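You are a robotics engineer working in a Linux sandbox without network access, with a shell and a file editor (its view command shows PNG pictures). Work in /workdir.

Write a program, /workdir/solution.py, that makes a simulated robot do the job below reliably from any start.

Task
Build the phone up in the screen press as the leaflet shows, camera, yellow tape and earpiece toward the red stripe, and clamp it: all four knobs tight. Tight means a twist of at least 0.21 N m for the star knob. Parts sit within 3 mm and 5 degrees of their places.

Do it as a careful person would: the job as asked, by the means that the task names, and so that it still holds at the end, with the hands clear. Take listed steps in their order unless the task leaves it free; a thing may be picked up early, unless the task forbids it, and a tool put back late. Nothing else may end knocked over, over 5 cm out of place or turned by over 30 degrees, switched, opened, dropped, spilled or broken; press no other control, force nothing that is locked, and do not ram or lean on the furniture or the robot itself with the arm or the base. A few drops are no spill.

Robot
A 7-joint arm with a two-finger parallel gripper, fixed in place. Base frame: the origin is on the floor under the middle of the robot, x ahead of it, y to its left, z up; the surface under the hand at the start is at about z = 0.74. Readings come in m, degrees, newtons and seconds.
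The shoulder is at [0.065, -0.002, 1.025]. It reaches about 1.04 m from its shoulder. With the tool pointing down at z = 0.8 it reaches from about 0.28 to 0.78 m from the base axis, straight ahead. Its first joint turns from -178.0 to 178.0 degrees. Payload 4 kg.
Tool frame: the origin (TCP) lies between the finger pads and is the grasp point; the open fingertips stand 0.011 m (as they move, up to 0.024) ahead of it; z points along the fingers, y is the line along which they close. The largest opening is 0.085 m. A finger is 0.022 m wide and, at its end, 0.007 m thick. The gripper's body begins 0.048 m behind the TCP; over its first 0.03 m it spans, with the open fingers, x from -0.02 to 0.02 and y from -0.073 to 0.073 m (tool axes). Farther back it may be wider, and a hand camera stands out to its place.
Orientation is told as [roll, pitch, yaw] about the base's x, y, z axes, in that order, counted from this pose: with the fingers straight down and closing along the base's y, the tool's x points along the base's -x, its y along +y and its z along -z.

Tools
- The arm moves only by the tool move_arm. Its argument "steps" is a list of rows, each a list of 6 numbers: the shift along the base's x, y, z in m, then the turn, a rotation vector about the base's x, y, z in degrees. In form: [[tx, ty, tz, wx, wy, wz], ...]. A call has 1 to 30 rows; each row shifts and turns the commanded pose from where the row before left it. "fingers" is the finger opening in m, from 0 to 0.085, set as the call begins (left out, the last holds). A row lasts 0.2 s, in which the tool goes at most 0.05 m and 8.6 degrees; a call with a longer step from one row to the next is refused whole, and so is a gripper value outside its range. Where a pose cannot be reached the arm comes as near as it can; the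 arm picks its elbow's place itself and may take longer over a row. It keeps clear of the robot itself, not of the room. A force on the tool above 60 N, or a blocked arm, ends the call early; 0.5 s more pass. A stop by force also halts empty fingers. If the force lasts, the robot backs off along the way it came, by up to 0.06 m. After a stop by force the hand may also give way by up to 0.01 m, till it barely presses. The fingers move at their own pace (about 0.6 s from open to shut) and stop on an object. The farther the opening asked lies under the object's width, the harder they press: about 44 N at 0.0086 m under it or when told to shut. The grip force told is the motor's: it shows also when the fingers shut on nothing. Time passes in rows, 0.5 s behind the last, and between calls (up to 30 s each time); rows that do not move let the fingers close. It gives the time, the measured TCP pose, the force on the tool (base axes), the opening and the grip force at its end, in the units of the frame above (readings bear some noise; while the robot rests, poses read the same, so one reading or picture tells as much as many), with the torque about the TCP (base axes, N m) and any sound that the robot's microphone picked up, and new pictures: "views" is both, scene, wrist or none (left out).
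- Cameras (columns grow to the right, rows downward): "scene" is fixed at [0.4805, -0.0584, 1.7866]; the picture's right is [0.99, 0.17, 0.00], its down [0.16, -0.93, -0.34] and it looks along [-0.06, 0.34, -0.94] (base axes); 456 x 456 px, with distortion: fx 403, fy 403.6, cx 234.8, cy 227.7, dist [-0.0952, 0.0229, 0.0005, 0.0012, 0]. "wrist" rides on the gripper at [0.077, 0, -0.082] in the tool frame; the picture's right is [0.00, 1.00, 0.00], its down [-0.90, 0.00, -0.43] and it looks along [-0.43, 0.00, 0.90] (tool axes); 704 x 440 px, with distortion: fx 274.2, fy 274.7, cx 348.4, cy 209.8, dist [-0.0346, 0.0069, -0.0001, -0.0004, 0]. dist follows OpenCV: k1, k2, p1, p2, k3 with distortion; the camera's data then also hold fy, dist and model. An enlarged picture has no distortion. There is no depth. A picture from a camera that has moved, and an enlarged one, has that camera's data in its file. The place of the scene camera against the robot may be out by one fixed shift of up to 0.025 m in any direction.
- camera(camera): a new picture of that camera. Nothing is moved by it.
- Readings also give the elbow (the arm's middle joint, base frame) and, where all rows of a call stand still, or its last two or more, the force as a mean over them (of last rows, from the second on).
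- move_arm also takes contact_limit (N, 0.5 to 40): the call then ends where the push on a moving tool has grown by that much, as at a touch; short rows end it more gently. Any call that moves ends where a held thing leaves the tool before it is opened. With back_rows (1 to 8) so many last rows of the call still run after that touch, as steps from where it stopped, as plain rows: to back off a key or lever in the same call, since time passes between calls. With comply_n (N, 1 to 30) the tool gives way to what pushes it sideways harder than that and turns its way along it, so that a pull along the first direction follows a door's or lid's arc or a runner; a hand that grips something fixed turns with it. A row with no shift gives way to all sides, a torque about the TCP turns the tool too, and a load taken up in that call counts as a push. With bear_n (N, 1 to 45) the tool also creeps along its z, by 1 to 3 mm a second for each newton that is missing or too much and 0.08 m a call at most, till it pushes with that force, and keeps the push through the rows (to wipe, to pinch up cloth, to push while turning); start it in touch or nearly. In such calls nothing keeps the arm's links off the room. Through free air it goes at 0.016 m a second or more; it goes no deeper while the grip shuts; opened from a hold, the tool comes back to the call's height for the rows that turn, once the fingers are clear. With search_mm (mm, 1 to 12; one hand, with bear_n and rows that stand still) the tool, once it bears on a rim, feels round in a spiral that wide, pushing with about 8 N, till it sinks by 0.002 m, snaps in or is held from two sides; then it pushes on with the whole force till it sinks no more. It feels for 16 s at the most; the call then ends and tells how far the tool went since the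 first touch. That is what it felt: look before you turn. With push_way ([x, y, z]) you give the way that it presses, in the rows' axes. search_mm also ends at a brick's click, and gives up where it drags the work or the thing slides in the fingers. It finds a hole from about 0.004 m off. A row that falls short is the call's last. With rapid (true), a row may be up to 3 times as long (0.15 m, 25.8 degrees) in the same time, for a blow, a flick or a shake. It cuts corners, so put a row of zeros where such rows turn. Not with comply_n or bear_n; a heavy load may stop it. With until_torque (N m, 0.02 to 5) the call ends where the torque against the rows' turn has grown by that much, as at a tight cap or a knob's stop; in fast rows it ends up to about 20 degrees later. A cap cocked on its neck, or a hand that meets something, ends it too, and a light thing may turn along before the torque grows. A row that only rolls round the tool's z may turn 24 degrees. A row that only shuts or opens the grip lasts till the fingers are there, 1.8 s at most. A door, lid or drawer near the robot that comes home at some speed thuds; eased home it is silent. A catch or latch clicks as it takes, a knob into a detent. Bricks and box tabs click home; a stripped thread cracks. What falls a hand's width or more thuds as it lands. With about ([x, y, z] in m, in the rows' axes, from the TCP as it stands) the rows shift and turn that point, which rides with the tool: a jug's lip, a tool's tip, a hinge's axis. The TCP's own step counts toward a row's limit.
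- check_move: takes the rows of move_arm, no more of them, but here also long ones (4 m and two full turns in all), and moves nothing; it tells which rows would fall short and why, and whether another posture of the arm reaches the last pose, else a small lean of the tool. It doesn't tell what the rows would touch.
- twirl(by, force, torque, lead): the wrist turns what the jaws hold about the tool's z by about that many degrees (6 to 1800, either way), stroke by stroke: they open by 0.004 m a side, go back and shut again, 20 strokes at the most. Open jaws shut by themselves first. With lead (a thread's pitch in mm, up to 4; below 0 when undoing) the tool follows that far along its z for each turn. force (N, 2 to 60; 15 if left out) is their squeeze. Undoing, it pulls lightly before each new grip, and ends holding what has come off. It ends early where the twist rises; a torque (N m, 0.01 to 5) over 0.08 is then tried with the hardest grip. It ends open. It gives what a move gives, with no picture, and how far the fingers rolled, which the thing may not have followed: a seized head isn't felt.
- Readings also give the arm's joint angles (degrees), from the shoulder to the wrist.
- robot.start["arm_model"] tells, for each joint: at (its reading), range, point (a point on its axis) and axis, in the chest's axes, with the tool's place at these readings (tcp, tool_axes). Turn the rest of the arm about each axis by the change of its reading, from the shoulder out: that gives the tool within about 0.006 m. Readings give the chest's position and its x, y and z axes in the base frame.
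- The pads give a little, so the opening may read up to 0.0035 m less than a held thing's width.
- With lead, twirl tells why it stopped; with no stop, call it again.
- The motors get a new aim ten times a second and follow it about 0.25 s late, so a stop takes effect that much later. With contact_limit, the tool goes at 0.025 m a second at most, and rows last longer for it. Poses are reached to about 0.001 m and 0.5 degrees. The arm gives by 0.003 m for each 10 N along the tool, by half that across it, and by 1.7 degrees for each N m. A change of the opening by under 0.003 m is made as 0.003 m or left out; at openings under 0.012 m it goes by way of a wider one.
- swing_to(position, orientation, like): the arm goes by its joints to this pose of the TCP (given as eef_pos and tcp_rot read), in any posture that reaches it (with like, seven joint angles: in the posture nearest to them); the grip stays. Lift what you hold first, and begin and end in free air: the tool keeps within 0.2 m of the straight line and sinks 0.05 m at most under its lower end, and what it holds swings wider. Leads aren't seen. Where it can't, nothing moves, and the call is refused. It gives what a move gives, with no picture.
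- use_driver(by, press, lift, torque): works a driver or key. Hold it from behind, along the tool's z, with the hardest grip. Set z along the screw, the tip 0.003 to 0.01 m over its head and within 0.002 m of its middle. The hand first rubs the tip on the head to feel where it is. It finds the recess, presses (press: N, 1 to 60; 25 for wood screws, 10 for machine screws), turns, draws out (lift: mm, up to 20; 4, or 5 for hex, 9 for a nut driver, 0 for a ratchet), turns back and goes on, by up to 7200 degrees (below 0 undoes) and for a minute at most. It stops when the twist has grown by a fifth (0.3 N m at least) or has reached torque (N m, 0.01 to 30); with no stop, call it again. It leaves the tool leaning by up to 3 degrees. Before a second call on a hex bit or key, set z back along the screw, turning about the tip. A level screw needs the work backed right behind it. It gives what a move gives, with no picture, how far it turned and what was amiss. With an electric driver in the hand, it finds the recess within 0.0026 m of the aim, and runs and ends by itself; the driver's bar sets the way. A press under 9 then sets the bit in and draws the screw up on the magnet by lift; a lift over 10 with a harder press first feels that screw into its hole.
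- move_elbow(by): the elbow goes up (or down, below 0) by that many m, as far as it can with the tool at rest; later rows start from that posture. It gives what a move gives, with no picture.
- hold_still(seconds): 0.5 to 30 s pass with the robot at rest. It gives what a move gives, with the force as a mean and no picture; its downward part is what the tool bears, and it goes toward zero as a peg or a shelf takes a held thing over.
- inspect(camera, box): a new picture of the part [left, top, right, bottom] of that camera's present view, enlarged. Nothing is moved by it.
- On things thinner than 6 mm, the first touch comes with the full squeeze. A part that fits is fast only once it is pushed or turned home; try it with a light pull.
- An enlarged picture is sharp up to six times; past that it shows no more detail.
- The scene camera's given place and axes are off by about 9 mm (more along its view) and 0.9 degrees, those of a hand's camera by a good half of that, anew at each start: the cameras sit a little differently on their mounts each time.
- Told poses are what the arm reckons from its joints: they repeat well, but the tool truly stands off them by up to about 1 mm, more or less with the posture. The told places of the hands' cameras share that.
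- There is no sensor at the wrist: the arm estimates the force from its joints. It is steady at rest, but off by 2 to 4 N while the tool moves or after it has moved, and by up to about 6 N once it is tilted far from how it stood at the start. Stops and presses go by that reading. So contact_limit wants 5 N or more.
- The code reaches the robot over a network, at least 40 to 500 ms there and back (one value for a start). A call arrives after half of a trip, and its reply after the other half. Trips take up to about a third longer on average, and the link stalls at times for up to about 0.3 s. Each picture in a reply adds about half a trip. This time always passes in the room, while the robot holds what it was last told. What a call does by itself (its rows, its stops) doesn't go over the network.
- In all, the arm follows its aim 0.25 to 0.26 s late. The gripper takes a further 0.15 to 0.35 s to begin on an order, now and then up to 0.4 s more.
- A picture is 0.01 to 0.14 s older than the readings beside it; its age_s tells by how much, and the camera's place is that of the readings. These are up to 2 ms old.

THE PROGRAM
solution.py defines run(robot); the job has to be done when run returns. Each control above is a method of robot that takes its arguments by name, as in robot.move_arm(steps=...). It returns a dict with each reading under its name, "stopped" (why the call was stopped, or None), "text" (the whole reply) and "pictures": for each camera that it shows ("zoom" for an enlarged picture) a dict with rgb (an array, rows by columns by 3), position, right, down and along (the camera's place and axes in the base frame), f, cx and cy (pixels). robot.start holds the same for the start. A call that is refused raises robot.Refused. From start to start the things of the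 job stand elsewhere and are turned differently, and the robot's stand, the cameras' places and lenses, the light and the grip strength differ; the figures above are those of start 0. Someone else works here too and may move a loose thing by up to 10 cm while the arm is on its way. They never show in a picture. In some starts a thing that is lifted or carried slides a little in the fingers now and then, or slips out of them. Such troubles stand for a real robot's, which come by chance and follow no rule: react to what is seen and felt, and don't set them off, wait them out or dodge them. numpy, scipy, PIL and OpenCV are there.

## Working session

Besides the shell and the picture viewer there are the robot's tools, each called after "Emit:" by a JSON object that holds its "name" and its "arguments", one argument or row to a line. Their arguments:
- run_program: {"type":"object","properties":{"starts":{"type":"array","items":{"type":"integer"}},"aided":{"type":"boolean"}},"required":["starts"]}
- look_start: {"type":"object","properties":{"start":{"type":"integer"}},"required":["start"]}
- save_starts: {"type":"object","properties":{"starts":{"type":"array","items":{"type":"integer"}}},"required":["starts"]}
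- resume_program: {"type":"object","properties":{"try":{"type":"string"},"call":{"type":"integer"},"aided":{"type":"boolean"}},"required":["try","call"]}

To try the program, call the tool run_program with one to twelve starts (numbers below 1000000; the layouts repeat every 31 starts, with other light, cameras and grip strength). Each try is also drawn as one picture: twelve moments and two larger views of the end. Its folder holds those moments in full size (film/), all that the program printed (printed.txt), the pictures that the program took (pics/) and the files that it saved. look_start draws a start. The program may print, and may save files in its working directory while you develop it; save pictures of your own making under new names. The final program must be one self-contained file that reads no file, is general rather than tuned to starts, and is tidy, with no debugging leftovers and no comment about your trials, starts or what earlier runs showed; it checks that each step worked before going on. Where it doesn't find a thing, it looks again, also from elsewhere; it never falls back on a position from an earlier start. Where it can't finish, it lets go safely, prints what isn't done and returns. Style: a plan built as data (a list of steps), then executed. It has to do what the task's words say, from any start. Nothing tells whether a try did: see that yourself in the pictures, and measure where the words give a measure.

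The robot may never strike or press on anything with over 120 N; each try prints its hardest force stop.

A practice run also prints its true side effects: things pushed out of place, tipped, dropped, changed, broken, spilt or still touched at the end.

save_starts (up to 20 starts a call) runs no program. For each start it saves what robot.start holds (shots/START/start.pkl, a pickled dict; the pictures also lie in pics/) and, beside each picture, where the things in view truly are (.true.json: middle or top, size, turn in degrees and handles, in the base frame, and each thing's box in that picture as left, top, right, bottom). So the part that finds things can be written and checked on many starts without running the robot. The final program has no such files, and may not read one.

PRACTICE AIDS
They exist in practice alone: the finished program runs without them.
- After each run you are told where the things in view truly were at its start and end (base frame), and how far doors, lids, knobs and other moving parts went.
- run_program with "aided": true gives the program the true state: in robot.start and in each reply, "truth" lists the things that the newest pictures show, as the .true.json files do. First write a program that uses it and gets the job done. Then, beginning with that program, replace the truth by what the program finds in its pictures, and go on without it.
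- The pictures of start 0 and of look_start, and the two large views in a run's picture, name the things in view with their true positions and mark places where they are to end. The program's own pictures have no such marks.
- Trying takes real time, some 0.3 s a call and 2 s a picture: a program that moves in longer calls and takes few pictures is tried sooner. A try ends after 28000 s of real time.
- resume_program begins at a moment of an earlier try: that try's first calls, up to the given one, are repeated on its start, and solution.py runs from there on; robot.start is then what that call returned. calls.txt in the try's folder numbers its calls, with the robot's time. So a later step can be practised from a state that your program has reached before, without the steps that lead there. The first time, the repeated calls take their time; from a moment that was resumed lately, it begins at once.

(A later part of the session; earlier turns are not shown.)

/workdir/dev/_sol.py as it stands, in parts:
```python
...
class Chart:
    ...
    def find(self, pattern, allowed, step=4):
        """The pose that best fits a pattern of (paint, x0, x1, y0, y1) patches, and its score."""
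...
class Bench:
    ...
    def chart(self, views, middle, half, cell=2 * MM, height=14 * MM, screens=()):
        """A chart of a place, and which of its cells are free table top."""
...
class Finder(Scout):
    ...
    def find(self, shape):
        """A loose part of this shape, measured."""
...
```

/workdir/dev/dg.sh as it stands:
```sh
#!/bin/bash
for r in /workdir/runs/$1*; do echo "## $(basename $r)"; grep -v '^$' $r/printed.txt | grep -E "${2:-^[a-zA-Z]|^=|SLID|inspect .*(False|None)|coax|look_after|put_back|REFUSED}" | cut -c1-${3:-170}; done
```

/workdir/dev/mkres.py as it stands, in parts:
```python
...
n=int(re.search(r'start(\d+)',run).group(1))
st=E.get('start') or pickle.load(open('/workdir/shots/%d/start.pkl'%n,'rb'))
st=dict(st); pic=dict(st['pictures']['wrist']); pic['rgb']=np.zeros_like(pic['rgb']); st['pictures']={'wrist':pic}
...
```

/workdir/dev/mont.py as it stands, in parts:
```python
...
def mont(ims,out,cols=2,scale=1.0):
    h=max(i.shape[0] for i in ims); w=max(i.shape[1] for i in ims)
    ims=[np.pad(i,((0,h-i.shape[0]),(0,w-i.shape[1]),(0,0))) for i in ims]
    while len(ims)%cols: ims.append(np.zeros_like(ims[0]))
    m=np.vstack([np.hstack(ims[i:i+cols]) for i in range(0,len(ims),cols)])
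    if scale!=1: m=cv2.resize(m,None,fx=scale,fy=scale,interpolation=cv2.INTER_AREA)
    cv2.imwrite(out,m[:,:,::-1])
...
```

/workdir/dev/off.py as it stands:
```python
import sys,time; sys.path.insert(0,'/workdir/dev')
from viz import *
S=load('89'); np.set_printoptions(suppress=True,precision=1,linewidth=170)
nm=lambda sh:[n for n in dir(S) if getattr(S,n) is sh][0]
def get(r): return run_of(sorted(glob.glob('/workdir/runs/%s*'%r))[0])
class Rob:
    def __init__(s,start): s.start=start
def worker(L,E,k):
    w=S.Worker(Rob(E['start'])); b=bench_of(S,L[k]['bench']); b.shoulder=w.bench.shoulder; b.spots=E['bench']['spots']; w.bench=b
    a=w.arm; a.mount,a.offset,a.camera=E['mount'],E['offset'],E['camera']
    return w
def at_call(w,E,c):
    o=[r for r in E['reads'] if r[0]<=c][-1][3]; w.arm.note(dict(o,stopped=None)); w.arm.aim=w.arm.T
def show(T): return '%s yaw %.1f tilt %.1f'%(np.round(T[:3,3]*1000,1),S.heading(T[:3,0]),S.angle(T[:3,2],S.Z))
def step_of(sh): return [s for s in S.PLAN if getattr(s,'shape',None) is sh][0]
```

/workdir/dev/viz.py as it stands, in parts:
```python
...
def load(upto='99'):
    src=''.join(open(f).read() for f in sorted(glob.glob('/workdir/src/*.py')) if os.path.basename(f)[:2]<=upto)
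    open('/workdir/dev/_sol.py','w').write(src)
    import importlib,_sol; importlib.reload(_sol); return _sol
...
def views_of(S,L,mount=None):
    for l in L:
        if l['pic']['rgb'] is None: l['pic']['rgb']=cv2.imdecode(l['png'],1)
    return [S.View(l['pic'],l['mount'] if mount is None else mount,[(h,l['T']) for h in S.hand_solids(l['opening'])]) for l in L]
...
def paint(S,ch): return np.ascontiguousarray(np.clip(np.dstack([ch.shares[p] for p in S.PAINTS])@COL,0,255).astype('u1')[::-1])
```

Emit:
{"name": "run_program", "arguments": {
  "starts": [16,36,37,38,39,40,41]
}}

```text
start 16: the program ran to its end; ended at 2624 s after 1464 calls; force stops 0; side effects: none; picture: runs/042_start16/film.png
truly, at the start (base frame, m): gold phone housing middle [0.221, 0.391, 0.76], turned -39.0 degrees; blue logic board middle [0.125, 0.506, 0.758], turned -39.0 degrees; flat phone battery middle [0.194, 0.592, 0.758], turned -39.0 degrees; new phone screen middle [0.277, 0.461, 0.758], turned -39.0 degrees; orange pressure pad middle [0.334, 0.531, 0.76], turned -39.0 degrees; blue corner stop middle [0.714, -0.054, 0.751], turned 22.0 degrees; blue corner stop middle [0.616, 0.331, 0.751], turned 161.0 degrees; blue corner stop middle [0.696, 0.279, 0.746], turned -172.0 degrees; blue corner stop middle [0.497, 0.192, 0.748], turned -167.0 degrees; clamp bar middle [0.588, 0.225, 0.761], turned -45.0 degrees; clamp bar middle [0.628, 0.185, 0.761], turned -45.0 degrees; yellow spacer middle [0.773, 0.263, 0.745], turned -97.0 degrees; yellow spacer middle [0.626, 0.039, 0.753], turned -11.0 degrees; yellow spacer middle [0.445, 0.2, 0.745], turned 101.0 degrees; yellow spacer middle [0.783, 0.097, 0.753], turned 110.0 degrees; star knob middle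 [0.316, 0.237, 0.75], turned -82.0 degrees
truly, at the end (base frame, m): gold phone housing middle [0.438, 0.325, 0.762], turned -45.0 degrees; new phone screen middle [0.438, 0.325, 0.768], turned -45.0 degrees; orange pressure pad middle [0.439, 0.325, 0.774], turned -45.0 degrees; blue corner stop middle [0.462, 0.262, 0.76], turned -135.0 degrees; blue corner stop middle [0.502, 0.302, 0.76], turned -45.0 degrees; blue corner stop middle [0.375, 0.348, 0.76], turned 135.0 degrees; blue corner stop middle [0.415, 0.388, 0.76], turned 45.0 degrees; clamp bar middle [0.416, 0.348, 0.783], turned 135.0 degrees; clamp bar middle [0.461, 0.302, 0.783], turned -45.0 degrees; yellow spacer middle [0.428, 0.269, 0.793], turned -50.0 degrees; yellow spacer middle [0.495, 0.336, 0.793], turned 172.0 degrees; yellow spacer middle [0.383, 0.315, 0.793], turned -119.0 degrees; yellow spacer middle [0.449, 0.381, 0.793], turned 9.0 degrees; star knob middle [0.449, 0.381, 0.811], turned 54.0 degrees; star knob middle [0.586, 0.417, 0.752], turned 63.0 degrees; star knob middle [0.383, 0.315, 0.811], turned 52.0 degrees

start 36: the program ran to its end; ended at 1412 s after 809 calls; force stops 0; side effects: none; picture: runs/042_start36/film.png
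truly, at the start (base frame, m): gold phone housing middle [0.19, 0.412, 0.76], turned -40.0 degrees; blue logic board middle [0.097, 0.529, 0.758], turned -40.0 degrees; flat phone battery middle [0.167, 0.613, 0.758], turned -40.0 degrees; new phone screen middle [0.248, 0.481, 0.758], turned -40.0 degrees; orange pressure pad middle [0.306, 0.55, 0.76], turned -40.0 degrees; blue corner stop middle [0.649, 0.001, 0.759], turned 133.0 degrees; blue corner stop middle [0.299, 0.267, 0.751], turned 19.0 degrees; blue corner stop middle [0.427, 0.098, 0.751], turned -120.0 degrees; blue corner stop middle [0.539, 0.337, 0.746], turned -143.0 degrees; clamp bar middle [0.553, 0.26, 0.761], turned -45.0 degrees; clamp bar middle [0.593, 0.22, 0.761], turned -45.0 degrees; yellow spacer middle [0.772, 0.16, 0.753], turned -142.0 degrees; yellow spacer middle [0.651, 0.139, 0.753], turned 4.0 degrees; yellow spacer middle [0.724, 0.017, 0.745], turned -17.0 degrees; yellow spacer middle [0.739, 0.32, 0.745], turned -4.0 degrees; star knob middle [0.677, 0.3, 0.754], turned 138.0 degrees
truly, at the end (base frame, m): gold phone housing middle [0.403, 0.36, 0.762], turned -45.0 degrees; blue logic board middle [0.431, 0.332, 0.762], turned -44.0 degrees; flat phone battery middle [0.393, 0.369, 0.762], turned -45.0 degrees; new phone screen middle [0.308, 0.449, 0.763], turned -44.0 degrees; orange pressure pad middle [0.306, 0.55, 0.76], turned -40.0 degrees; blue corner stop middle [0.34, 0.384, 0.76], turned 134.0 degrees; blue corner stop middle [0.426, 0.297, 0.76], turned -135.0 degrees; blue corner stop middle [0.467, 0.337, 0.76], turned -45.0 degrees; blue corner stop middle [0.38, 0.424, 0.76], turned 45.0 degrees; clamp bar middle [0.553, 0.26, 0.761], turned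 -45.0 degrees; clamp bar middle [0.593, 0.22, 0.761], turned -45.0 degrees; yellow spacer middle [0.772, 0.16, 0.753], turned -142.0 degrees; yellow spacer middle [0.651, 0.139, 0.753], turned 4.0 degrees; yellow spacer middle [0.724, 0.017, 0.745], turned -17.0 degrees; yellow spacer middle [0.739, 0.32, 0.745], turned -4.0 degrees; star knob middle [0.677, 0.3, 0.754], turned 138.0 degrees

start 37: the program ran to its end; ended at 2264 s after 1334 calls; force stops 0; side effects: none; picture: runs/042_start37/film.png
truly, at the start (base frame, m): gold phone housing middle [0.179, 0.429, 0.76], turned -45.0 degrees; blue logic board middle [0.096, 0.553, 0.758], turned -45.0 degrees; flat phone battery middle [0.173, 0.631, 0.758], turned -45.0 degrees; new phone screen middle [0.243, 0.493, 0.758], turned -45.0 degrees; orange pressure pad middle [0.306, 0.556, 0.76], turned -45.0 degrees; blue corner stop middle [0.76, 0.176, 0.759], turned 96.0 degrees; blue corner stop middle [0.631, -0.1, 0.751], turned 56.0 degrees; blue corner stop middle [0.613, 0.145, 0.759], turned -138.0 degrees; blue corner stop middle [0.713, 0.008, 0.751], turned 30.0 degrees; clamp bar middle [0.553, 0.26, 0.761], turned -45.0 degrees; clamp bar middle [0.593, 0.221, 0.761], turned -45.0 degrees; yellow spacer middle [0.443, 0.478, 0.745], turned 149.0 degrees; yellow spacer middle [0.655, 0.159, 0.753], turned -16.0 degrees; yellow spacer middle [0.292, 0.334, 0.745], turned -175.0 degrees; yellow spacer middle [0.486, 0.414, 0.745], turned 34.0 degrees; star knob middle [0.536, 0.372, 0.75], turned 11.0 degrees
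truly, at the end (base frame, m): gold phone housing middle [0.403, 0.361, 0.762], turned -45.0 degrees; new phone screen middle [0.403, 0.361, 0.768], turned -45.0 degrees; orange pressure pad middle [0.403, 0.362, 0.774], turned 135.0 degrees; blue corner stop middle [0.34, 0.384, 0.76], turned 135.0 degrees; blue corner stop middle [0.426, 0.297, 0.76], turned -134.0 degrees; blue corner stop middle [0.38, 0.424, 0.761], turned 45.0 degrees; blue corner stop middle [0.466, 0.338, 0.76], turned -45.0 degrees; clamp bar middle [0.426, 0.338, 0.783], turned 135.0 degrees; clamp bar middle [0.38, 0.383, 0.783], turned -45.0 degrees; yellow spacer middle [0.414, 0.417, 0.793], turned -135.0 degrees; yellow spacer middle [0.348, 0.351, 0.793], turned 16.0 degrees; yellow spacer middle [0.393, 0.306, 0.793], turned -175.0 degrees; yellow spacer middle [0.46, 0.371, 0.793], turned -133.0 degrees; star knob middle [0.459, 0.371, 0.811], turned 174.0 degrees; star knob middle [0.385, 0.306, 0.831], turned -144.0 degrees; star knob middle [0.414, 0.416, 0.811], turned -49.0 degrees

start 38: the program ran to its end; ended at 243 s after 124 calls; force stops 0; side effects: none; picture: runs/042_start38/film.png
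truly, at the start (base frame, m): gold phone housing middle [0.254, 0.357, 0.76], turned -46.0 degrees; blue logic board middle [0.173, 0.483, 0.758], turned -46.0 degrees; flat phone battery middle [0.252, 0.56, 0.758], turned -46.0 degrees; new phone screen middle [0.319, 0.419, 0.758], turned -46.0 degrees; orange pressure pad middle [0.383, 0.482, 0.76], turned -46.0 degrees; blue corner stop middle [0.515, -0.011, 0.751], turned -27.0 degrees; blue corner stop middle [0.405, 0.176, 0.751], turned 58.0 degrees; blue corner stop middle [0.843, 0.049, 0.759], turned 104.0 degrees; blue corner stop middle [0.489, 0.162, 0.746], turned 155.0 degrees; clamp bar middle [0.624, 0.189, 0.761], turned -45.0 degrees; clamp bar middle [0.663, 0.15, 0.761], turned -45.0 degrees; yellow spacer middle [0.467, 0.07, 0.75], turned 53.0 degrees; yellow spacer middle [0.755, 0.103, 0.753], turned -35.0 degrees; yellow spacer middle [0.753, -0.164, 0.745], turned -167.0 degrees; yellow spacer middle [0.769, -0.042, 0.749], turned -134.0 degrees; star knob middle [0.796, -0.106, 0.75], turned 129.0 degrees
truly, at the end (base frame, m): gold phone housing middle [0.254, 0.357, 0.76], turned -46.0 degrees; blue logic board middle [0.173, 0.483, 0.758], turned -46.0 degrees; flat phone battery middle [0.252, 0.56, 0.758], turned -46.0 degrees; new phone screen middle [0.319, 0.419, 0.758], turned -46.0 degrees; orange pressure pad middle [0.383, 0.482, 0.76], turned -46.0 degrees; blue corner stop middle [0.515, -0.011, 0.751], turned -27.0 degrees; blue corner stop middle [0.405, 0.176, 0.751], turned 58.0 degrees; blue corner stop middle [0.843, 0.049, 0.759], turned 104.0 degrees; blue corner stop middle [0.489, 0.162, 0.746], turned 155.0 degrees; clamp bar middle [0.624, 0.189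, 0.761], turned -45.0 degrees; clamp bar middle [0.663, 0.15, 0.761], turned -45.0 degrees; yellow spacer middle [0.467, 0.07, 0.75], turned 53.0 degrees; yellow spacer middle [0.755, 0.103, 0.753], turned -35.0 degrees; yellow spacer middle [0.753, -0.164, 0.745], turned -167.0 degrees; yellow spacer middle [0.769, -0.042, 0.749], turned -134.0 degrees; star knob middle [0.796, -0.106, 0.75], turned 129.0 degrees

start 39: the program ran to its end; ended at 2517 s after 1260 calls; force stops 0; side effects: none; picture: runs/042_start39/film.png
truly, at the start (base frame, m): gold phone housing middle [0.196, 0.454, 0.76], turned -39.0 degrees; blue logic board middle [0.102, 0.571, 0.758], turned -39.0 degrees; flat phone battery middle [0.171, 0.656, 0.758], turned -39.0 degrees; new phone screen middle [0.253, 0.524, 0.758], turned -39.0 degrees; orange pressure pad middle [0.31, 0.593, 0.76], turned -39.0 degrees; blue corner stop middle [0.668, 0.178, 0.759], turned -59.0 degrees; blue corner stop middle [0.576, -0.054, 0.751], turned 135.0 degrees; blue corner stop middle [0.77, 0.091, 0.751], turned 113.0 degrees; blue corner stop middle [0.628, -0.03, 0.751], turned -156.0 degrees; clamp bar middle [0.553, 0.26, 0.761], turned -45.0 degrees; clamp bar middle [0.593, 0.22, 0.761], turned -45.0 degrees; yellow spacer middle [0.436, 0.535, 0.745], turned 69.0 degrees; yellow spacer middle [0.358, 0.221, 0.745], turned 67.0 degrees; yellow spacer middle [0.583, 0.383, 0.745], turned 99.0 degrees; yellow spacer middle [0.419, 0.132, 0.753], turned 115.0 degrees; star knob middle [0.456, 0.459, 0.75], turned -68.0 degrees
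truly, at the end (base frame, m): gold phone housing middle [0.403, 0.361, 0.762], turned -45.0 degrees; new phone screen middle [0.404, 0.361, 0.767], turned -45.0 degrees; orange pressure pad middle [0.403, 0.36, 0.774], turned 135.0 degrees; blue corner stop middle [0.38, 0.424, 0.76], turned 45.0 degrees; blue corner stop middle [0.34, 0.384, 0.76], turned 135.0 degrees; blue corner stop middle [0.426, 0.297, 0.76], turned -135.0 degrees; blue corner stop middle [0.466, 0.337, 0.76], turned -46.0 degrees; clamp bar middle [0.427, 0.338, 0.783], turned -45.0 degrees; clamp bar middle [0.381, 0.383, 0.783], turned -45.0 degrees; yellow spacer middle [0.414, 0.417, 0.793], turned 23.0 degrees; yellow spacer middle [0.459, 0.371, 0.793], turned -178.0 degrees; yellow spacer middle [0.392, 0.306, 0.793], turned 99.0 degrees; star knob middle [0.459, 0.371, 0.808], turned -125.0 degrees; star knob middle [0.347, 0.35, 0.808], turned 15.0 degrees; star knob middle [0.414, 0.416, 0.808], turned 32.0 degrees; star knob middle [0.393, 0.305, 0.808], turned -71.0 degrees

start 40: the program ran to its end; ended at 3563 s after 1679 calls; force stops 0; side effects: none; picture: runs/042_start40/film.png
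truly, at the start (base frame, m): gold phone housing middle [0.241, 0.506, 0.76], turned -48.0 degrees; blue logic board middle [0.166, 0.635, 0.758], turned -48.0 degrees; flat phone battery middle [0.248, 0.709, 0.758], turned -48.0 degrees; new phone screen middle [0.308, 0.566, 0.758], turned -48.0 degrees; orange pressure pad middle [0.375, 0.626, 0.76], turned -48.0 degrees; blue corner stop middle [0.594, 0.354, 0.751], turned 91.0 degrees; blue corner stop middle [0.661, 0.423, 0.751], turned -13.0 degrees; blue corner stop middle [0.871, 0.193, 0.746], turned -84.0 degrees; blue corner stop middle [0.658, 0.147, 0.759], turned 24.0 degrees; clamp bar middle [0.624, 0.331, 0.761], turned -45.0 degrees; clamp bar middle [0.663, 0.291, 0.761], turned -45.0 degrees; yellow spacer middle [0.776, 0.084, 0.745], turned -154.0 degrees; yellow spacer middle [0.356, 0.365, 0.745], turned -111.0 degrees; yellow spacer middle [0.732, 0.199, 0.753], turned 16.0 degrees; yellow spacer middle [0.56, 0.505, 0.745], turned -86.0 degrees; star knob middle [0.557, 0.257, 0.758], turned 127.0 degrees
truly, at the end (base frame, m): gold phone housing middle [0.474, 0.432, 0.762], turned -45.0 degrees; new phone screen middle [0.474, 0.432, 0.767], turned -45.0 degrees; orange pressure pad middle [0.473, 0.431, 0.774], turned 135.0 degrees; blue corner stop middle [0.497, 0.368, 0.76], turned -135.0 degrees; blue corner stop middle [0.451, 0.495, 0.76], turned 45.0 degrees; blue corner stop middle [0.537, 0.408, 0.76], turned -48.0 degrees; blue corner stop middle [0.411, 0.455, 0.76], turned 135.0 degrees; clamp bar middle [0.496, 0.409, 0.783], turned -45.0 degrees; clamp bar middle [0.451, 0.454, 0.783], turned 134.0 degrees; yellow spacer middle [0.485, 0.486, 0.793], turned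 11.0 degrees; yellow spacer middle [0.53, 0.442, 0.793], turned -22.0 degrees; yellow spacer middle [0.464, 0.376, 0.793], turned 75.0 degrees; star knob middle [0.53, 0.442, 0.808], turned 111.0 degrees; star knob middle [0.463, 0.375, 0.808], turned 82.0 degrees; star knob middle [0.484, 0.487, 0.808], turned 179.0 degrees; star knob middle [0.418, 0.421, 0.808], turned 155.0 degrees

start 41: the program ran to its end; ended at 3080 s after 1430 calls; force stops 0; side effects: none; picture: runs/042_start41/film.png
truly, at the start (base frame, m): gold phone housing middle [0.156, 0.477, 0.76], turned -35.0 degrees; blue logic board middle [0.052, 0.586, 0.758], turned -35.0 degrees; flat phone battery middle [0.115, 0.676, 0.758], turned -35.0 degrees; new phone screen middle [0.207, 0.551, 0.758], turned -35.0 degrees; orange pressure pad middle [0.259, 0.624, 0.76], turned -35.0 degrees; blue corner stop middle [0.359, 0.159, 0.751], turned 128.0 degrees; blue corner stop middle [0.305, 0.231, 0.751], turned -122.0 degrees; blue corner stop middle [0.438, 0.084, 0.746], turned -101.0 degrees; blue corner stop middle [0.46, 0.192, 0.758], turned -13.0 degrees; clamp bar middle [0.553, 0.26, 0.761], turned -45.0 degrees; clamp bar middle [0.593, 0.22, 0.761], turned -45.0 degrees; yellow spacer middle [0.407, 0.139, 0.753], turned 91.0 degrees; yellow spacer middle [0.677, 0.064, 0.753], turned 57.0 degrees; yellow spacer middle [0.549, -0.001, 0.753], turned -31.0 degrees; yellow spacer middle [0.381, 0.212, 0.745], turned -160.0 degrees; star knob middle [0.695, -0.073, 0.75], turned -65.0 degrees
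truly, at the end (base frame, m): gold phone housing middle [0.402, 0.361, 0.762], turned -45.0 degrees; new phone screen middle [0.404, 0.359, 0.767], turned -45.0 degrees; orange pressure pad middle [0.403, 0.361, 0.774], turned -45.0 degrees; blue corner stop middle [0.34, 0.384, 0.76], turned 136.0 degrees; blue corner stop middle [0.467, 0.337, 0.761], turned -45.0 degrees; blue corner stop middle [0.427, 0.297, 0.761], turned -135.0 degrees; blue corner stop middle [0.38, 0.424, 0.76], turned 43.0 degrees; clamp bar middle [0.426, 0.338, 0.783], turned -45.0 degrees; clamp bar middle [0.381, 0.383, 0.783], turned 135.0 degrees; yellow spacer middle [0.393, 0.305, 0.793], turned 139.0 degrees; yellow spacer middle [0.414, 0.416, 0.793], turned -82.0 degrees; yellow spacer middle [0.348, 0.35, 0.793], turned 159.0 degrees; yellow spacer middle [0.459, 0.371, 0.793], turned -143.0 degrees; star knob middle [0.347, 0.35, 0.808], turned 180.0 degrees; star knob middle [0.414, 0.416, 0.808], turned 141.0 degrees; star knob middle [0.393, 0.305, 0.808], turned -76.0 degrees
```

```bash
cd /workdir; dev/dg.sh 042 '^[a-zA-Z]{2}[^n]|^t |^done: clamp$|not done|inspect .*(False|None)|coax|dislodge|put_back|left the tool|Error' 150
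```

```text
## 042_start16
STRESS drop HOUSING #346 u 0.92 [-119.7   -8.9   32.8] yaw 0.8 tilt 0.0
housing: stress; trying again
STRESS drop BOARD #437 u 0.92 [-92.   -7.7  32.7] yaw 0.7 tilt 0.3
logic board: stress; trying again
STRESS off BOARD #485 [2.43 1.77 0.  ]
 inspect #505 p133 False
logic board: the part does not sit in its seat; trying again
 inspect #532 p142 False
logic board: the part does not sit in its seat; trying again
 coax #558 p150 
STRESS drop BAR #783 u 0.59 [115.1  13.9  49.8] yaw 0.4 tilt 0.1
clamp bars: stress; trying again
clamp bars: the fingers met something on their way to the part; trying again
clamp bars: the fingers met something on their way to the part; trying again
STRESS drop SPACER #907 u 0.66 [11.   2.8 47.4] yaw -0.8 tilt 0.3
spacers: stress; trying again
STRESS drop KNOB #1302 u 0.90 [62.6 43.3 60.3] yaw 63.1 tilt 0.2
star knobs: stress; trying again
stopped: the part is nowhere in sight
not done: star knobs, clamp
t 2623.9 real 1206.088877916336 cpu 188.088180525
## 042_start36
STRESS drop STOP #98 u 0.04 [310.2 -44.2  27.7] yaw 154.0 tilt 41.6
corner stops: stress; trying again
STRESS drop BATTERY #565 u 0.08 [-322.8   11.4   28.2] yaw 4.6 tilt 0.1
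battery: stress; trying again
STRESS off BATTERY #604 [2.34 0.46 0.  ]
STRESS drop SCREEN #638 u 0.79 [-129.3   -5.3   31.3] yaw 1.0 tilt 0.2
screen: stress; trying again
stopped: the part is nowhere in sight
not done: screen, pressure pad, clamp bars, spacers, star knobs, clamp
t 1412.2 real 752.1203484535217 cpu 173.154503238
## 042_start37
STRESS drop STOP #65 u 0.11 [342.4 100.9  29.3] yaw -25.5 tilt 0.1
corner stops: stress; trying again
corner stops: the part is not where it was; trying again
STRESS off HOUSING #365 [ 1.23 -2.65 -0.  ]
STRESS drop BOARD #399 u 0.77 [-132.9  -17.2   32.4] yaw 0.2 tilt 0.1
logic board: stress; trying again
STRESS drop BATTERY #479 u 0.34 [-260.9   21.3   29.4] yaw 0.6 tilt 0.4
battery: stress; trying again
STRESS drop PAD #598 u 0.10 [-197.6   65.6   27.9] yaw -162.2 tilt 0.1
pressure pad: stress; trying again
STRESS off PAD #637 [-0.88  2.23  0.  ]
STRESS drop SPACER #840 u 0.24 [-48.5  72.3  39.5] yaw -51.0 tilt 0.2
spacers: stress; trying again
spacers: the fingers met something on their way to the part; trying again
STRESS drop KNOB #1228 u 0.88 [ 25.7 -52.6  74.1] yaw 140.7 tilt 0.4
star knobs: stress; trying again
looking for a part: no place to look from
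stopped: the part is nowhere in sight
not done: star knobs, clamp
t 2263.8 real 1041.1751832962036 cpu 127.047177914
## 042_start38
survey: the press is not seen well enough; trying again
survey: the press is not seen well enough; trying again
stopped: no place to look from
not done: survey, corner stops, housing, logic board, battery, screen, pressure pad, clamp bars, spacers, star knobs, clamp
t 243.3 real 113.96696448326111 cpu 17.737789465
## 042_start39
STRESS drop STOP #67 u 0.16 [260.7  57.5  29. ] yaw -177.5 tilt 1.8
corner stops: stress; trying again
STRESS drop BOARD #389 u 0.54 [-201.7  -30.1   31.4] yaw 2.5 tilt 0.3
logic board: stress; trying again
STRESS off BATTERY #477 [ 0.56  3.44 -0.  ]
 inspect #493 p134 False
battery: the part does not sit in its seat; trying again
 coax #516 p141 
STRESS drop BAR #631 u 0.88 [48.8  4.  60.9] yaw -0.2 tilt 0.2
clamp bars: stress; trying again
done: clamp
t 2516.6 real 1174.114778995514 cpu 140.651449067
## 042_start40
STRESS drop STOP #61 u 0.85 [ 74.4 -24.1  26.4] yaw 70.6 tilt 0.1
 inspect #83 p25 None
corner stops: the part does not sit in its seat; trying again
STRESS drop HOUSING #381 u 0.04 [-213.  -107.3   28.9] yaw -3.1 tilt 0.0
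housing: stress; trying again
STRESS drop BOARD #462 u 0.85 [-113.1  -11.6   32.3] yaw -0.7 tilt 0.1
logic board: stress; trying again
STRESS off BOARD #511 [ 0.43 -3.23 -0.  ]
 inspect #527 p137 False
logic board: the part does not sit in its seat; trying again
 inspect #554 p146 False
logic board: the part does not sit in its seat; trying again
 inspect #581 p155 False
logic board: the part does not sit in its seat; trying again
 inspect #608 p164 False
logic board: the part does not sit in its seat; trying again
 coax #631 p171 
STRESS drop BATTERY #654 u 0.59 [-193.8   14.6   30.3] yaw -1.1 tilt 0.2
battery: stress; trying again
 inspect #750 p205 False
battery: the part does not sit in its seat; trying again
 coax #773 p212 
STRESS drop SCREEN #795 u 0.42 [-169.5  -12.3   29.7] yaw -1.7 tilt 0.1
screen: stress; trying again
STRESS off SCREEN #834 [-3.19  0.82  0.  ]
STRESS drop BAR #915 u 0.30 [132.9  23.8  39.4] yaw -125.5 tilt 0.2
clamp bars: stress; trying again
STRESS drop SPACER #1052 u 0.33 [16.1 90.3 29.2] yaw -37.9 tilt 0.1
spacers: stress; trying again
STRESS drop KNOB #1420 u 0.66 [ 52.9 -27.4  71.9] yaw 153.5 tilt 0.1
star knobs: stress; trying again
done: clamp
t 3563.3 real 1556.4733664989471 cpu 161.178034409
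## 042_start41
STRESS drop STOP #288 u 0.22 [  36.3 -120.    23. ] yaw 120.1 tilt 0.3
corner stops: stress; trying again
STRESS off HOUSING #380 [1.94 1.35 0.  ]
STRESS drop BOARD #414 u 0.51 [-232.9  -43.    30.3] yaw 4.9 tilt 0.2
logic board: stress; trying again
STRESS off BOARD #468 [ 2.36 -1.79  0.  ]
 inspect #484 p128 False
logic board: the part does not sit in its seat; trying again
 coax #507 p135 
STRESS drop BATTERY #529 u 0.26 [-336.6   14.1   28.8] yaw 7.8 tilt 0.1
battery: stress; trying again
STRESS off SCREEN #628 [ 2.97 -0.12  0.  ]
STRESS drop PAD #662 u 0.25 [-243.4   63.4   29.6] yaw 7.6 tilt 0.6
pressure pad: stress; trying again
STRESS off PAD #703 [-2.77 -0.33 -0.  ]
STRESS drop BAR #736 u 0.03 [173.4  34.3  29.5] yaw -174.9 tilt 0.0
clamp bars: stress; trying again
STRESS drop SPACER #1024 u 0.90 [ 44.8 -58.2  60.6] yaw 116.6 tilt 0.2
spacers: stress; trying again
 dislodge #1053 p275 
STRESS drop KNOB #1250 u 0.09 [289.2 -35.9  24.3] yaw 119.9 tilt 1.6
star knobs: stress; trying again
done: clamp
t 3080.3 real 1440.6280767917633 cpu 196.81844639
```

```bash
cd /workdir && cat dev/r5.py; cat > /tmp/a.py <<'EOF'
import sys; sys.path.insert(0,'dev')
from off import *
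L,E=get('042_start38')
for i,l in enumerate(L): print(i,l['tag'],l['call'],{k:show(v) for k,v in l['bench']['fixtures'].items()} if l['tag']=='calibrate' and L[i-1]['tag']!='calibrate' else '')
EOF
python3 /tmp/a.py; python3 dev/r5.py 042_start38:0 042_start38:2 042_start38:4 042_start38:6 042_start38:7 042_start38:8
```

```text
import sys; sys.path.insert(0,'dev')
from viz import *
S=load('89'); np.set_printoptions(suppress=True,precision=2,linewidth=170); ims=[]
for a in sys.argv[1:]:
    r,k=a.split(':'); k=int(k); L,E=run_of(sorted(glob.glob('runs/%s*'%r))[0]); l=L[k]; v=views_of(S,[l])[0]; b=bench_of(S,l['bench'])
    items=[(getattr(S,l['held'][0]),l['T']@l['held'][1])] if l['held'] else []
    im=overlay(S,v,items,b.bodies()); cv2.putText(im,'%s %s #%d'%(a,l['tag'],l['call']),(5,18),0,.6,(255,255,0),2); ims.append(im)
mont(ims,'dev/m.png',3)
0 sweep 3 
1 sweep 6 
2 sweep 9 
3 sweep 12 
4 sweep 15 
5 sweep 18 
6 sweep 21 
7 calibrate 24 {'PRESS': '[331.9 438.  758. ] yaw 44.5 tilt 0.0', 'TRAY': '[270.8 461.6 740. ] yaw -45.2 tilt 0.0'}
8 calibrate 27 
9 calibrate 30 
10 calibrate 33 
11 calibrate 36 
12 calibrate 39 
13 calibrate 42 
14 sweep 45 
15 sweep 48 
16 sweep 51 
17 sweep 54 
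18 sweep 57 
19 sweep 60 
20 sweep 63 
21 calibrate 66 {'PRESS': '[331.9 438.  758. ] yaw 44.5 tilt 0.0', 'TRAY': '[270.5 461.5 740. ] yaw -45.3 tilt 0.0'}
22 calibrate 69 
23 calibrate 72 
24 calibrate 75 
25 calibrate 78 
26 calibrate 81 
27 calibrate 84 
28 sweep 87 
29 sweep 90 
30 sweep 93 
31 sweep 96 
32 sweep 99 
33 sweep 102 
34 sweep 105 
35 calibrate 108 {'LEAFLET': '[831.9 531.2 740. ] yaw 144.0 tilt 0.0', 'PRESS': '[ 946.9 -222.1  758. ] yaw 61.5 tilt 0.0', 'TRAY': '[270.9 461.6 740. ] yaw -45.2 tilt 0.0'}
36 calibrate 111 
37 calibrate 114 
38 calibrate 117 
39 calibrate 120 
40 calibrate 123 
```

View /workdir/dev/m.png

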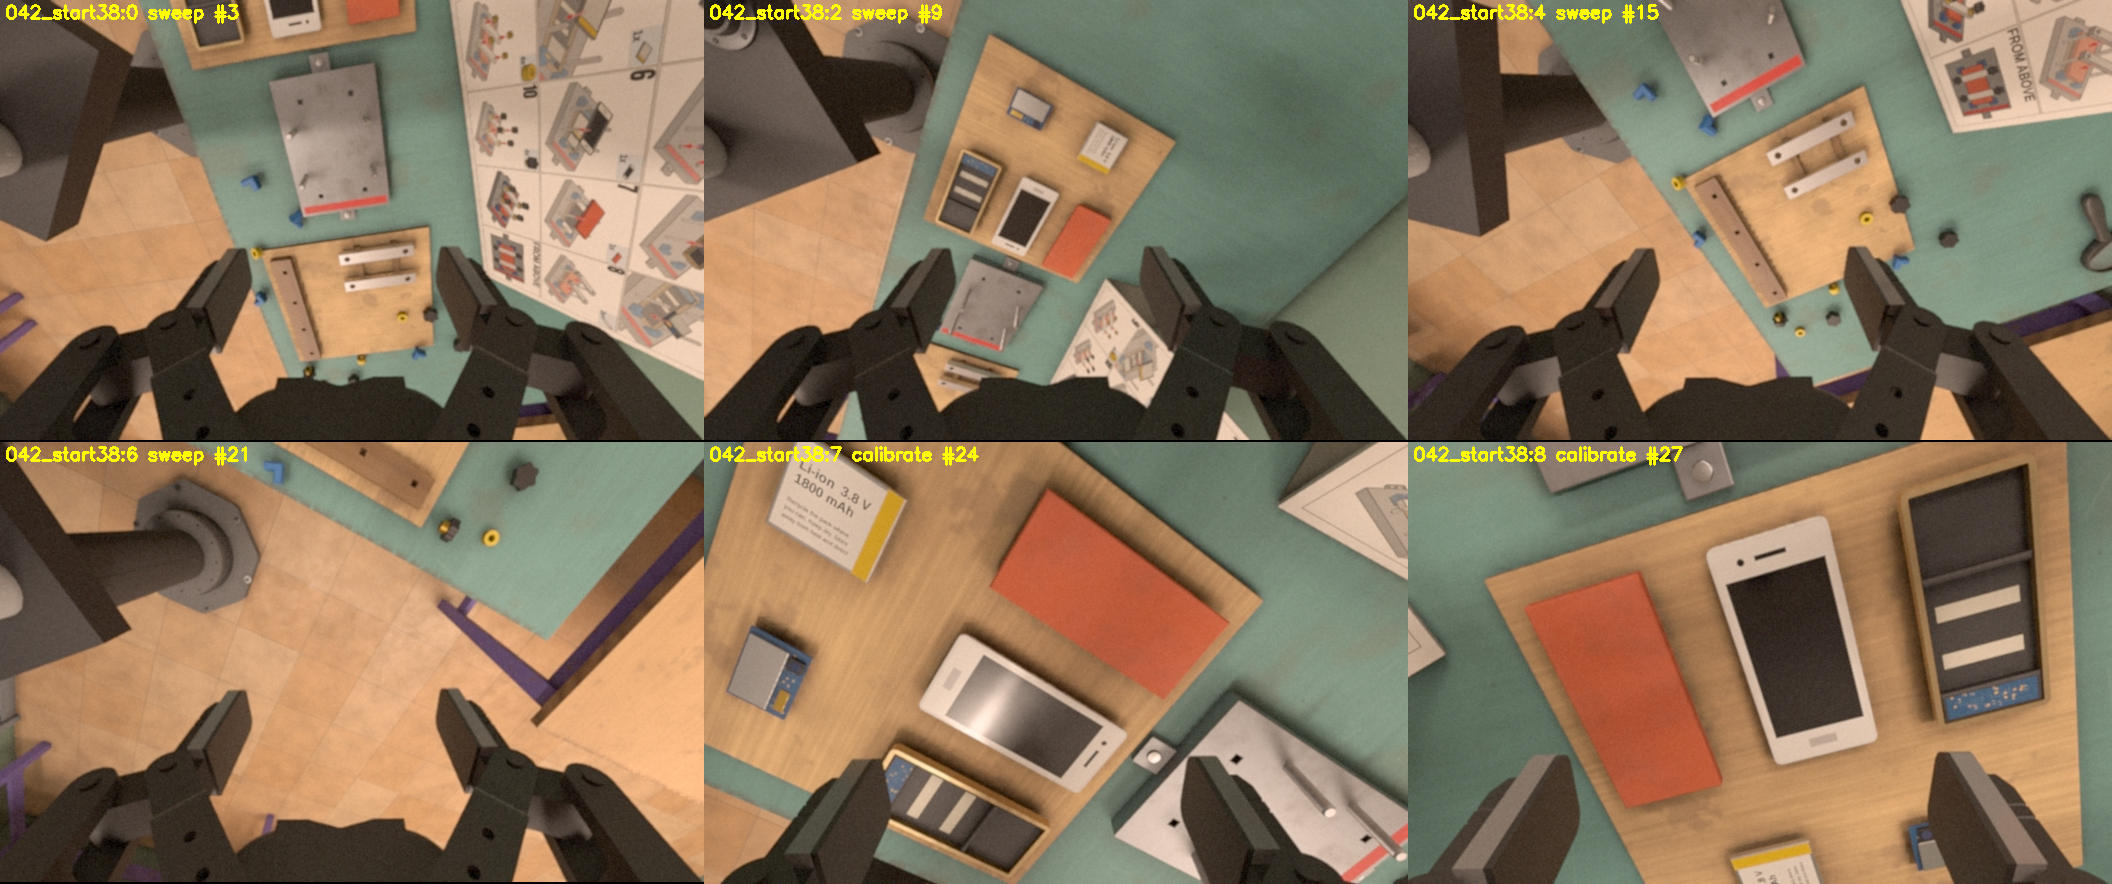

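```bash
cd /workdir && cat > /tmp/a.py <<'EOF'
import sys; sys.path.insert(0,'dev')
from off import *
L,E=get('042_start38'); w=worker(L,E,0); b=w.bench
views=views_of(S,L[:7]); b.outline=None; b.fixtures={}
ch,free=b.chart(views,b.shoulder,S.REACH+0.1,2.5e-3)
im=paint(S,ch); im[~free[::-1]]//=3
mont([cv2.resize(im[80:600,350:],None,fx=1.7,fy=1.7)],'dev/m.png',1)
for sh in (S.LEAFLET,S.PRESS,S.TRAY,S.RACK):
    T,s=ch.find(sh.pattern,free); print(nm(sh),show(T),s)
v=views[0]; 
for n,(x,y) in dict(table=(420,130),press=(330,130),stripe=(345,205),wood=(330,320),paper=(500,200),floor=(100,280),finger=(190,330)).items():
    r,g,bb=v.rgb[y-2:y+3,x-4:x+5].reshape(-1,3).mean(0)+6; print(n,'%.0f %.0f %.0f red %.2f blue %.2f'%(r,g,bb,np.log(r/g),np.log(bb/g)))
EOF
python3 /tmp/a.py; ls shots | tr '\n' ' '
```

```text
LEAFLET [646.9 621.5 754. ] yaw 36.0 tilt 0.0 0.58378595
PRESS [331.9 438.  754. ] yaw 44.5 tilt 0.0 0.6166238
TRAY [270.2 459.9 754. ] yaw -45.0 tilt 0.0 0.8049992
RACK [270.  462.6 754. ] yaw 134.0 tilt 0.0 0.686038
table 102 122 102 red -0.18 blue -0.18
press 146 125 110 red 0.16 blue -0.12
stripe 204 68 55 red 1.10 blue -0.21
wood 224 154 94 red 0.38 blue -0.50
paper 119 92 69 red 0.26 blue -0.29
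floor 189 122 72 red 0.44 blue -0.52
finger 29 23 18 red 0.22 blue -0.24
0 1 10 11 12 13 14 15 16 17 18 19 2 3 4 5 6 7 8 9 
```

View /workdir/dev/m.png

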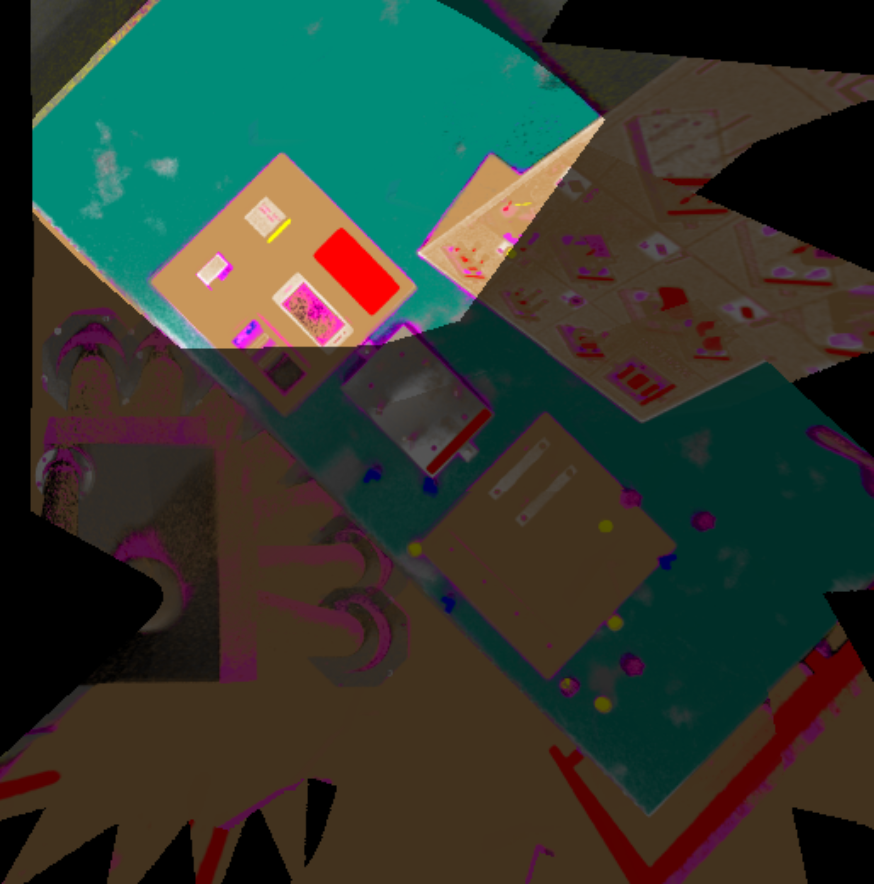

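Emit:
{"name": "save_starts", "arguments": {
  "starts": [31,32,33,34,35,36,37,38,39,40,41,42,43,44,45,46,47,48,49,50]
}}

```text
shots/31: start.pkl, pics/000_scene.true.json, pics/000_wrist.true.json
shots/32: start.pkl, pics/000_scene.true.json, pics/000_wrist.true.json
shots/33: start.pkl, pics/000_scene.true.json, pics/000_wrist.true.json
shots/34: start.pkl, pics/000_scene.true.json, pics/000_wrist.true.json
shots/35: start.pkl, pics/000_scene.true.json, pics/000_wrist.true.json
shots/36: start.pkl, pics/000_scene.true.json, pics/000_wrist.true.json
shots/37: start.pkl, pics/000_scene.true.json, pics/000_wrist.true.json
shots/38: start.pkl, pics/000_scene.true.json, pics/000_wrist.true.json
shots/39: start.pkl, pics/000_scene.true.json, pics/000_wrist.true.json
shots/40: start.pkl, pics/000_scene.true.json, pics/000_wrist.true.json
shots/41: start.pkl, pics/000_scene.true.json, pics/000_wrist.true.json
shots/42: start.pkl, pics/000_scene.true.json, pics/000_wrist.true.json
shots/43: start.pkl, pics/000_scene.true.json, pics/000_wrist.true.json
shots/44: start.pkl, pics/000_scene.true.json, pics/000_wrist.true.json
shots/45: start.pkl, pics/000_scene.true.json, pics/000_wrist.true.json
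shots/46: start.pkl, pics/000_scene.true.json, pics/000_wrist.true.json
shots/47: start.pkl, pics/000_scene.true.json, pics/000_wrist.true.json
shots/48: start.pkl, pics/000_scene.true.json, pics/000_wrist.true.json
shots/49: start.pkl, pics/000_scene.true.json, pics/000_wrist.true.json
shots/50: start.pkl, pics/000_scene.true.json, pics/000_wrist.true.json
```

Emit:
{"name": "save_starts", "arguments": {
  "starts": [62,63,64,65,66,67,68,69,70,71,72,73,74,75,76,77,78,79,80,81]
}}

```text
shots/62: start.pkl, pics/000_scene.true.json, pics/000_wrist.true.json
shots/63: start.pkl, pics/000_scene.true.json, pics/000_wrist.true.json
shots/64: start.pkl, pics/000_scene.true.json, pics/000_wrist.true.json
shots/65: start.pkl, pics/000_scene.true.json, pics/000_wrist.true.json
shots/66: start.pkl, pics/000_scene.true.json, pics/000_wrist.true.json
shots/67: start.pkl, pics/000_scene.true.json, pics/000_wrist.true.json
shots/68: start.pkl, pics/000_scene.true.json, pics/000_wrist.true.json
shots/69: start.pkl, pics/000_scene.true.json, pics/000_wrist.true.json
shots/70: start.pkl, pics/000_scene.true.json, pics/000_wrist.true.json
shots/71: start.pkl, pics/000_scene.true.json, pics/000_wrist.true.json
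shots/72: start.pkl, pics/000_scene.true.json, pics/000_wrist.true.json
shots/73: start.pkl, pics/000_scene.true.json, pics/000_wrist.true.json
shots/74: start.pkl, pics/000_scene.true.json, pics/000_wrist.true.json
shots/75: start.pkl, pics/000_scene.true.json, pics/000_wrist.true.json
shots/76: start.pkl, pics/000_scene.true.json, pics/000_wrist.true.json
shots/77: start.pkl, pics/000_scene.true.json, pics/000_wrist.true.json
shots/78: start.pkl, pics/000_scene.true.json, pics/000_wrist.true.json
shots/79: start.pkl, pics/000_scene.true.json, pics/000_wrist.true.json
shots/80: start.pkl, pics/000_scene.true.json, pics/000_wrist.true.json
shots/81: start.pkl, pics/000_scene.true.json, pics/000_wrist.true.json
```

Emit:
{"name": "save_starts", "arguments": {
  "starts": [93,94,95,96,97,98,99,100,101,102,103,104,105,106,107,108,109,110,111,112]
}}

```text
shots/93: start.pkl, pics/000_scene.true.json, pics/000_wrist.true.json
shots/94: start.pkl, pics/000_scene.true.json, pics/000_wrist.true.json
shots/95: start.pkl, pics/000_scene.true.json, pics/000_wrist.true.json
shots/96: start.pkl, pics/000_scene.true.json, pics/000_wrist.true.json
shots/97: start.pkl, pics/000_scene.true.json, pics/000_wrist.true.json
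shots/98: start.pkl, pics/000_scene.true.json, pics/000_wrist.true.json
shots/99: start.pkl, pics/000_scene.true.json, pics/000_wrist.true.json
shots/100: start.pkl, pics/000_scene.true.json, pics/000_wrist.true.json
shots/101: start.pkl, pics/000_scene.true.json, pics/000_wrist.true.json
shots/102: start.pkl, pics/000_scene.true.json, pics/000_wrist.true.json
shots/103: start.pkl, pics/000_scene.true.json, pics/000_wrist.true.json
shots/104: start.pkl, pics/000_scene.true.json, pics/000_wrist.true.json
shots/105: start.pkl, pics/000_scene.true.json, pics/000_wrist.true.json
shots/106: start.pkl, pics/000_scene.true.json, pics/000_wrist.true.json
shots/107: start.pkl, pics/000_scene.true.json, pics/000_wrist.true.json
shots/108: start.pkl, pics/000_scene.true.json, pics/000_wrist.true.json
shots/109: start.pkl, pics/000_scene.true.json, pics/000_wrist.true.json
shots/110: start.pkl, pics/000_scene.true.json, pics/000_wrist.true.json
shots/111: start.pkl, pics/000_scene.true.json, pics/000_wrist.true.json
shots/112: start.pkl, pics/000_scene.true.json, pics/000_wrist.true.json
```

```bash
cd /workdir && cat > dev/c1.py <<'EOF'
import sys; sys.path.insert(0,'dev')
from off import *
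import json
ims=[]; rows=[]
for n in sorted(map(int,os.listdir('shots'))):
    st=pickle.load(open('shots/%d/start.pkl'%n,'rb')); p=st['pictures']['wrist']; rgb=cv2.GaussianBlur(p['rgb'].astype('f4'),(0,0),1.5)+6
    r,g,b=cv2.split(rgb); red,blue,light=np.log(r/g),np.log(b/g),r+g+b
    t=(red<-0.1)&(blue<0.12)&(blue>-0.25)&(light>150); w=(red>0.1)&(red<0.55)&(red-blue>0.55)&(light>200)
    noise=np.std((p['rgb'].astype('f4')-cv2.GaussianBlur(p['rgb'].astype('f4'),(0,0),1.5))[...,1][cv2.erode(np.uint8(t),np.ones((9,9)))>0])
    row=(n,t.mean(),np.median(red[t]),np.median(blue[t]),np.median(light[t])/3,np.median(red[w]),np.median(blue[w]),np.median(light[w])/3,noise,p['f']); rows.append(row)
    im=cv2.resize(p['rgb'],None,fx=0.3,fy=0.3,interpolation=cv2.INTER_AREA); cv2.putText(im,str(n),(2,14),0,.5,(255,255,0),1); ims.append(im)
rows=np.array(rows); np.set_printoptions(precision=2,linewidth=200)
print(rows[np.argsort(rows[:,2]-rows[:,3])][[*range(8),*range(36,42),*range(-12,0)]])
print(np.percentile(rows,[0,10,50,90,100],axis=0))
print('wood-table', np.percentile(np.c_[rows[:,5]-rows[:,2],rows[:,6]-rows[:,3]],[0,10,50,90,100],axis=0))
mont(ims,'dev/m.png',10)
EOF
python3 dev/c1.py
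```

```text
[[ 70.     0.23  -0.4   -0.    94.58   0.23  -0.34  97.82   1.22 274.2 ]
 [ 37.     0.31  -0.39  -0.02 102.68   0.22  -0.34 115.36   1.48 274.2 ]
 [ 11.     0.32  -0.37  -0.04 102.14   0.2   -0.36 134.35   1.29 274.2 ]
 [  5.     0.27  -0.39  -0.06  98.31   0.22  -0.38 126.44   0.88 274.2 ]
 [ 31.     0.24  -0.34  -0.02 107.25   0.27  -0.33 139.53   1.37 274.2 ]
 [ 75.     0.22  -0.36  -0.04 111.94   0.25  -0.34 139.4    1.22 274.2 ]
 [ 68.     0.27  -0.36  -0.06  92.7    0.23  -0.36 131.     2.08 274.2 ]
 [ 17.     0.27  -0.35  -0.05 120.9    0.24  -0.35 156.88   2.03 274.2 ]
 [100.     0.21  -0.35  -0.11  91.48   0.24  -0.4  122.77   1.34 274.2 ]
 [  9.     0.22  -0.32  -0.08 115.31   0.27  -0.34 153.17   3.45 274.2 ]
 [104.     0.32  -0.32  -0.09  97.19   0.28  -0.35 127.17   1.61 274.2 ]
 [ 72.     0.31  -0.33  -0.09  99.81   0.28  -0.35 134.13   0.9  274.2 ]
 [103.     0.34  -0.35  -0.12  75.19   0.24  -0.38 122.09   2.22 274.2 ]
 [  2.     0.3   -0.32  -0.09 116.27   0.26  -0.37 163.61   1.09 274.2 ]
 [  1.     0.28  -0.31  -0.15 122.26   0.27  -0.42 153.35   1.88 274.2 ]
 [109.     0.29  -0.3   -0.13 109.83   0.27  -0.39 147.81   1.62 274.2 ]
 [ 93.     0.24  -0.28  -0.13  97.97   0.31  -0.39 136.45   1.36 274.2 ]
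 [ 45.     0.24  -0.3   -0.15 107.16   0.3   -0.42 135.12   1.48 274.2 ]
 [ 39.     0.28  -0.29  -0.14 104.47   0.31  -0.41 139.64   1.16 274.2 ]
 [ 77.     0.21  -0.27  -0.12  88.59   0.32  -0.38 131.01   1.23 274.2 ]
 [ 64.     0.26  -0.26  -0.12 137.16   0.28  -0.38 191.04   1.23 274.2 ]
 [ 14.     0.27  -0.29  -0.15 118.79   0.28  -0.4  172.83   1.04 274.2 ]
 [ 63.     0.27  -0.26  -0.15 114.16   0.29  -0.38 179.39   0.97 274.2 ]
 [ 19.     0.22  -0.28  -0.17 101.09   0.29  -0.42 150.04   0.93 274.2 ]
 [ 32.     0.26  -0.25  -0.14 197.91   0.3   -0.43 173.66   1.27 274.2 ]
 [ 38.     0.24  -0.18  -0.18  98.27   0.39  -0.46 138.55   1.63 274.2 ]]
[[  0.     0.17  -0.4   -0.18  75.19   0.2   -0.46  97.82   0.76 274.2 ]
 [  7.9    0.21  -0.36  -0.14  91.26   0.24  -0.41 125.99   0.96 274.2 ]
 [ 56.     0.26  -0.32  -0.09 104.06   0.26  -0.36 142.12   1.27 274.2 ]
 [104.1    0.33  -0.28  -0.05 121.48   0.3   -0.34 173.67   1.99 274.2 ]
 [112.     0.38  -0.18  -0.   197.91   0.39  -0.33 191.04   3.45 274.2 ]]
wood-table [[ 0.54 -0.34]
 [ 0.57 -0.3 ]
 [ 0.59 -0.27]
 [ 0.61 -0.26]
 [ 0.63 -0.23]]
```

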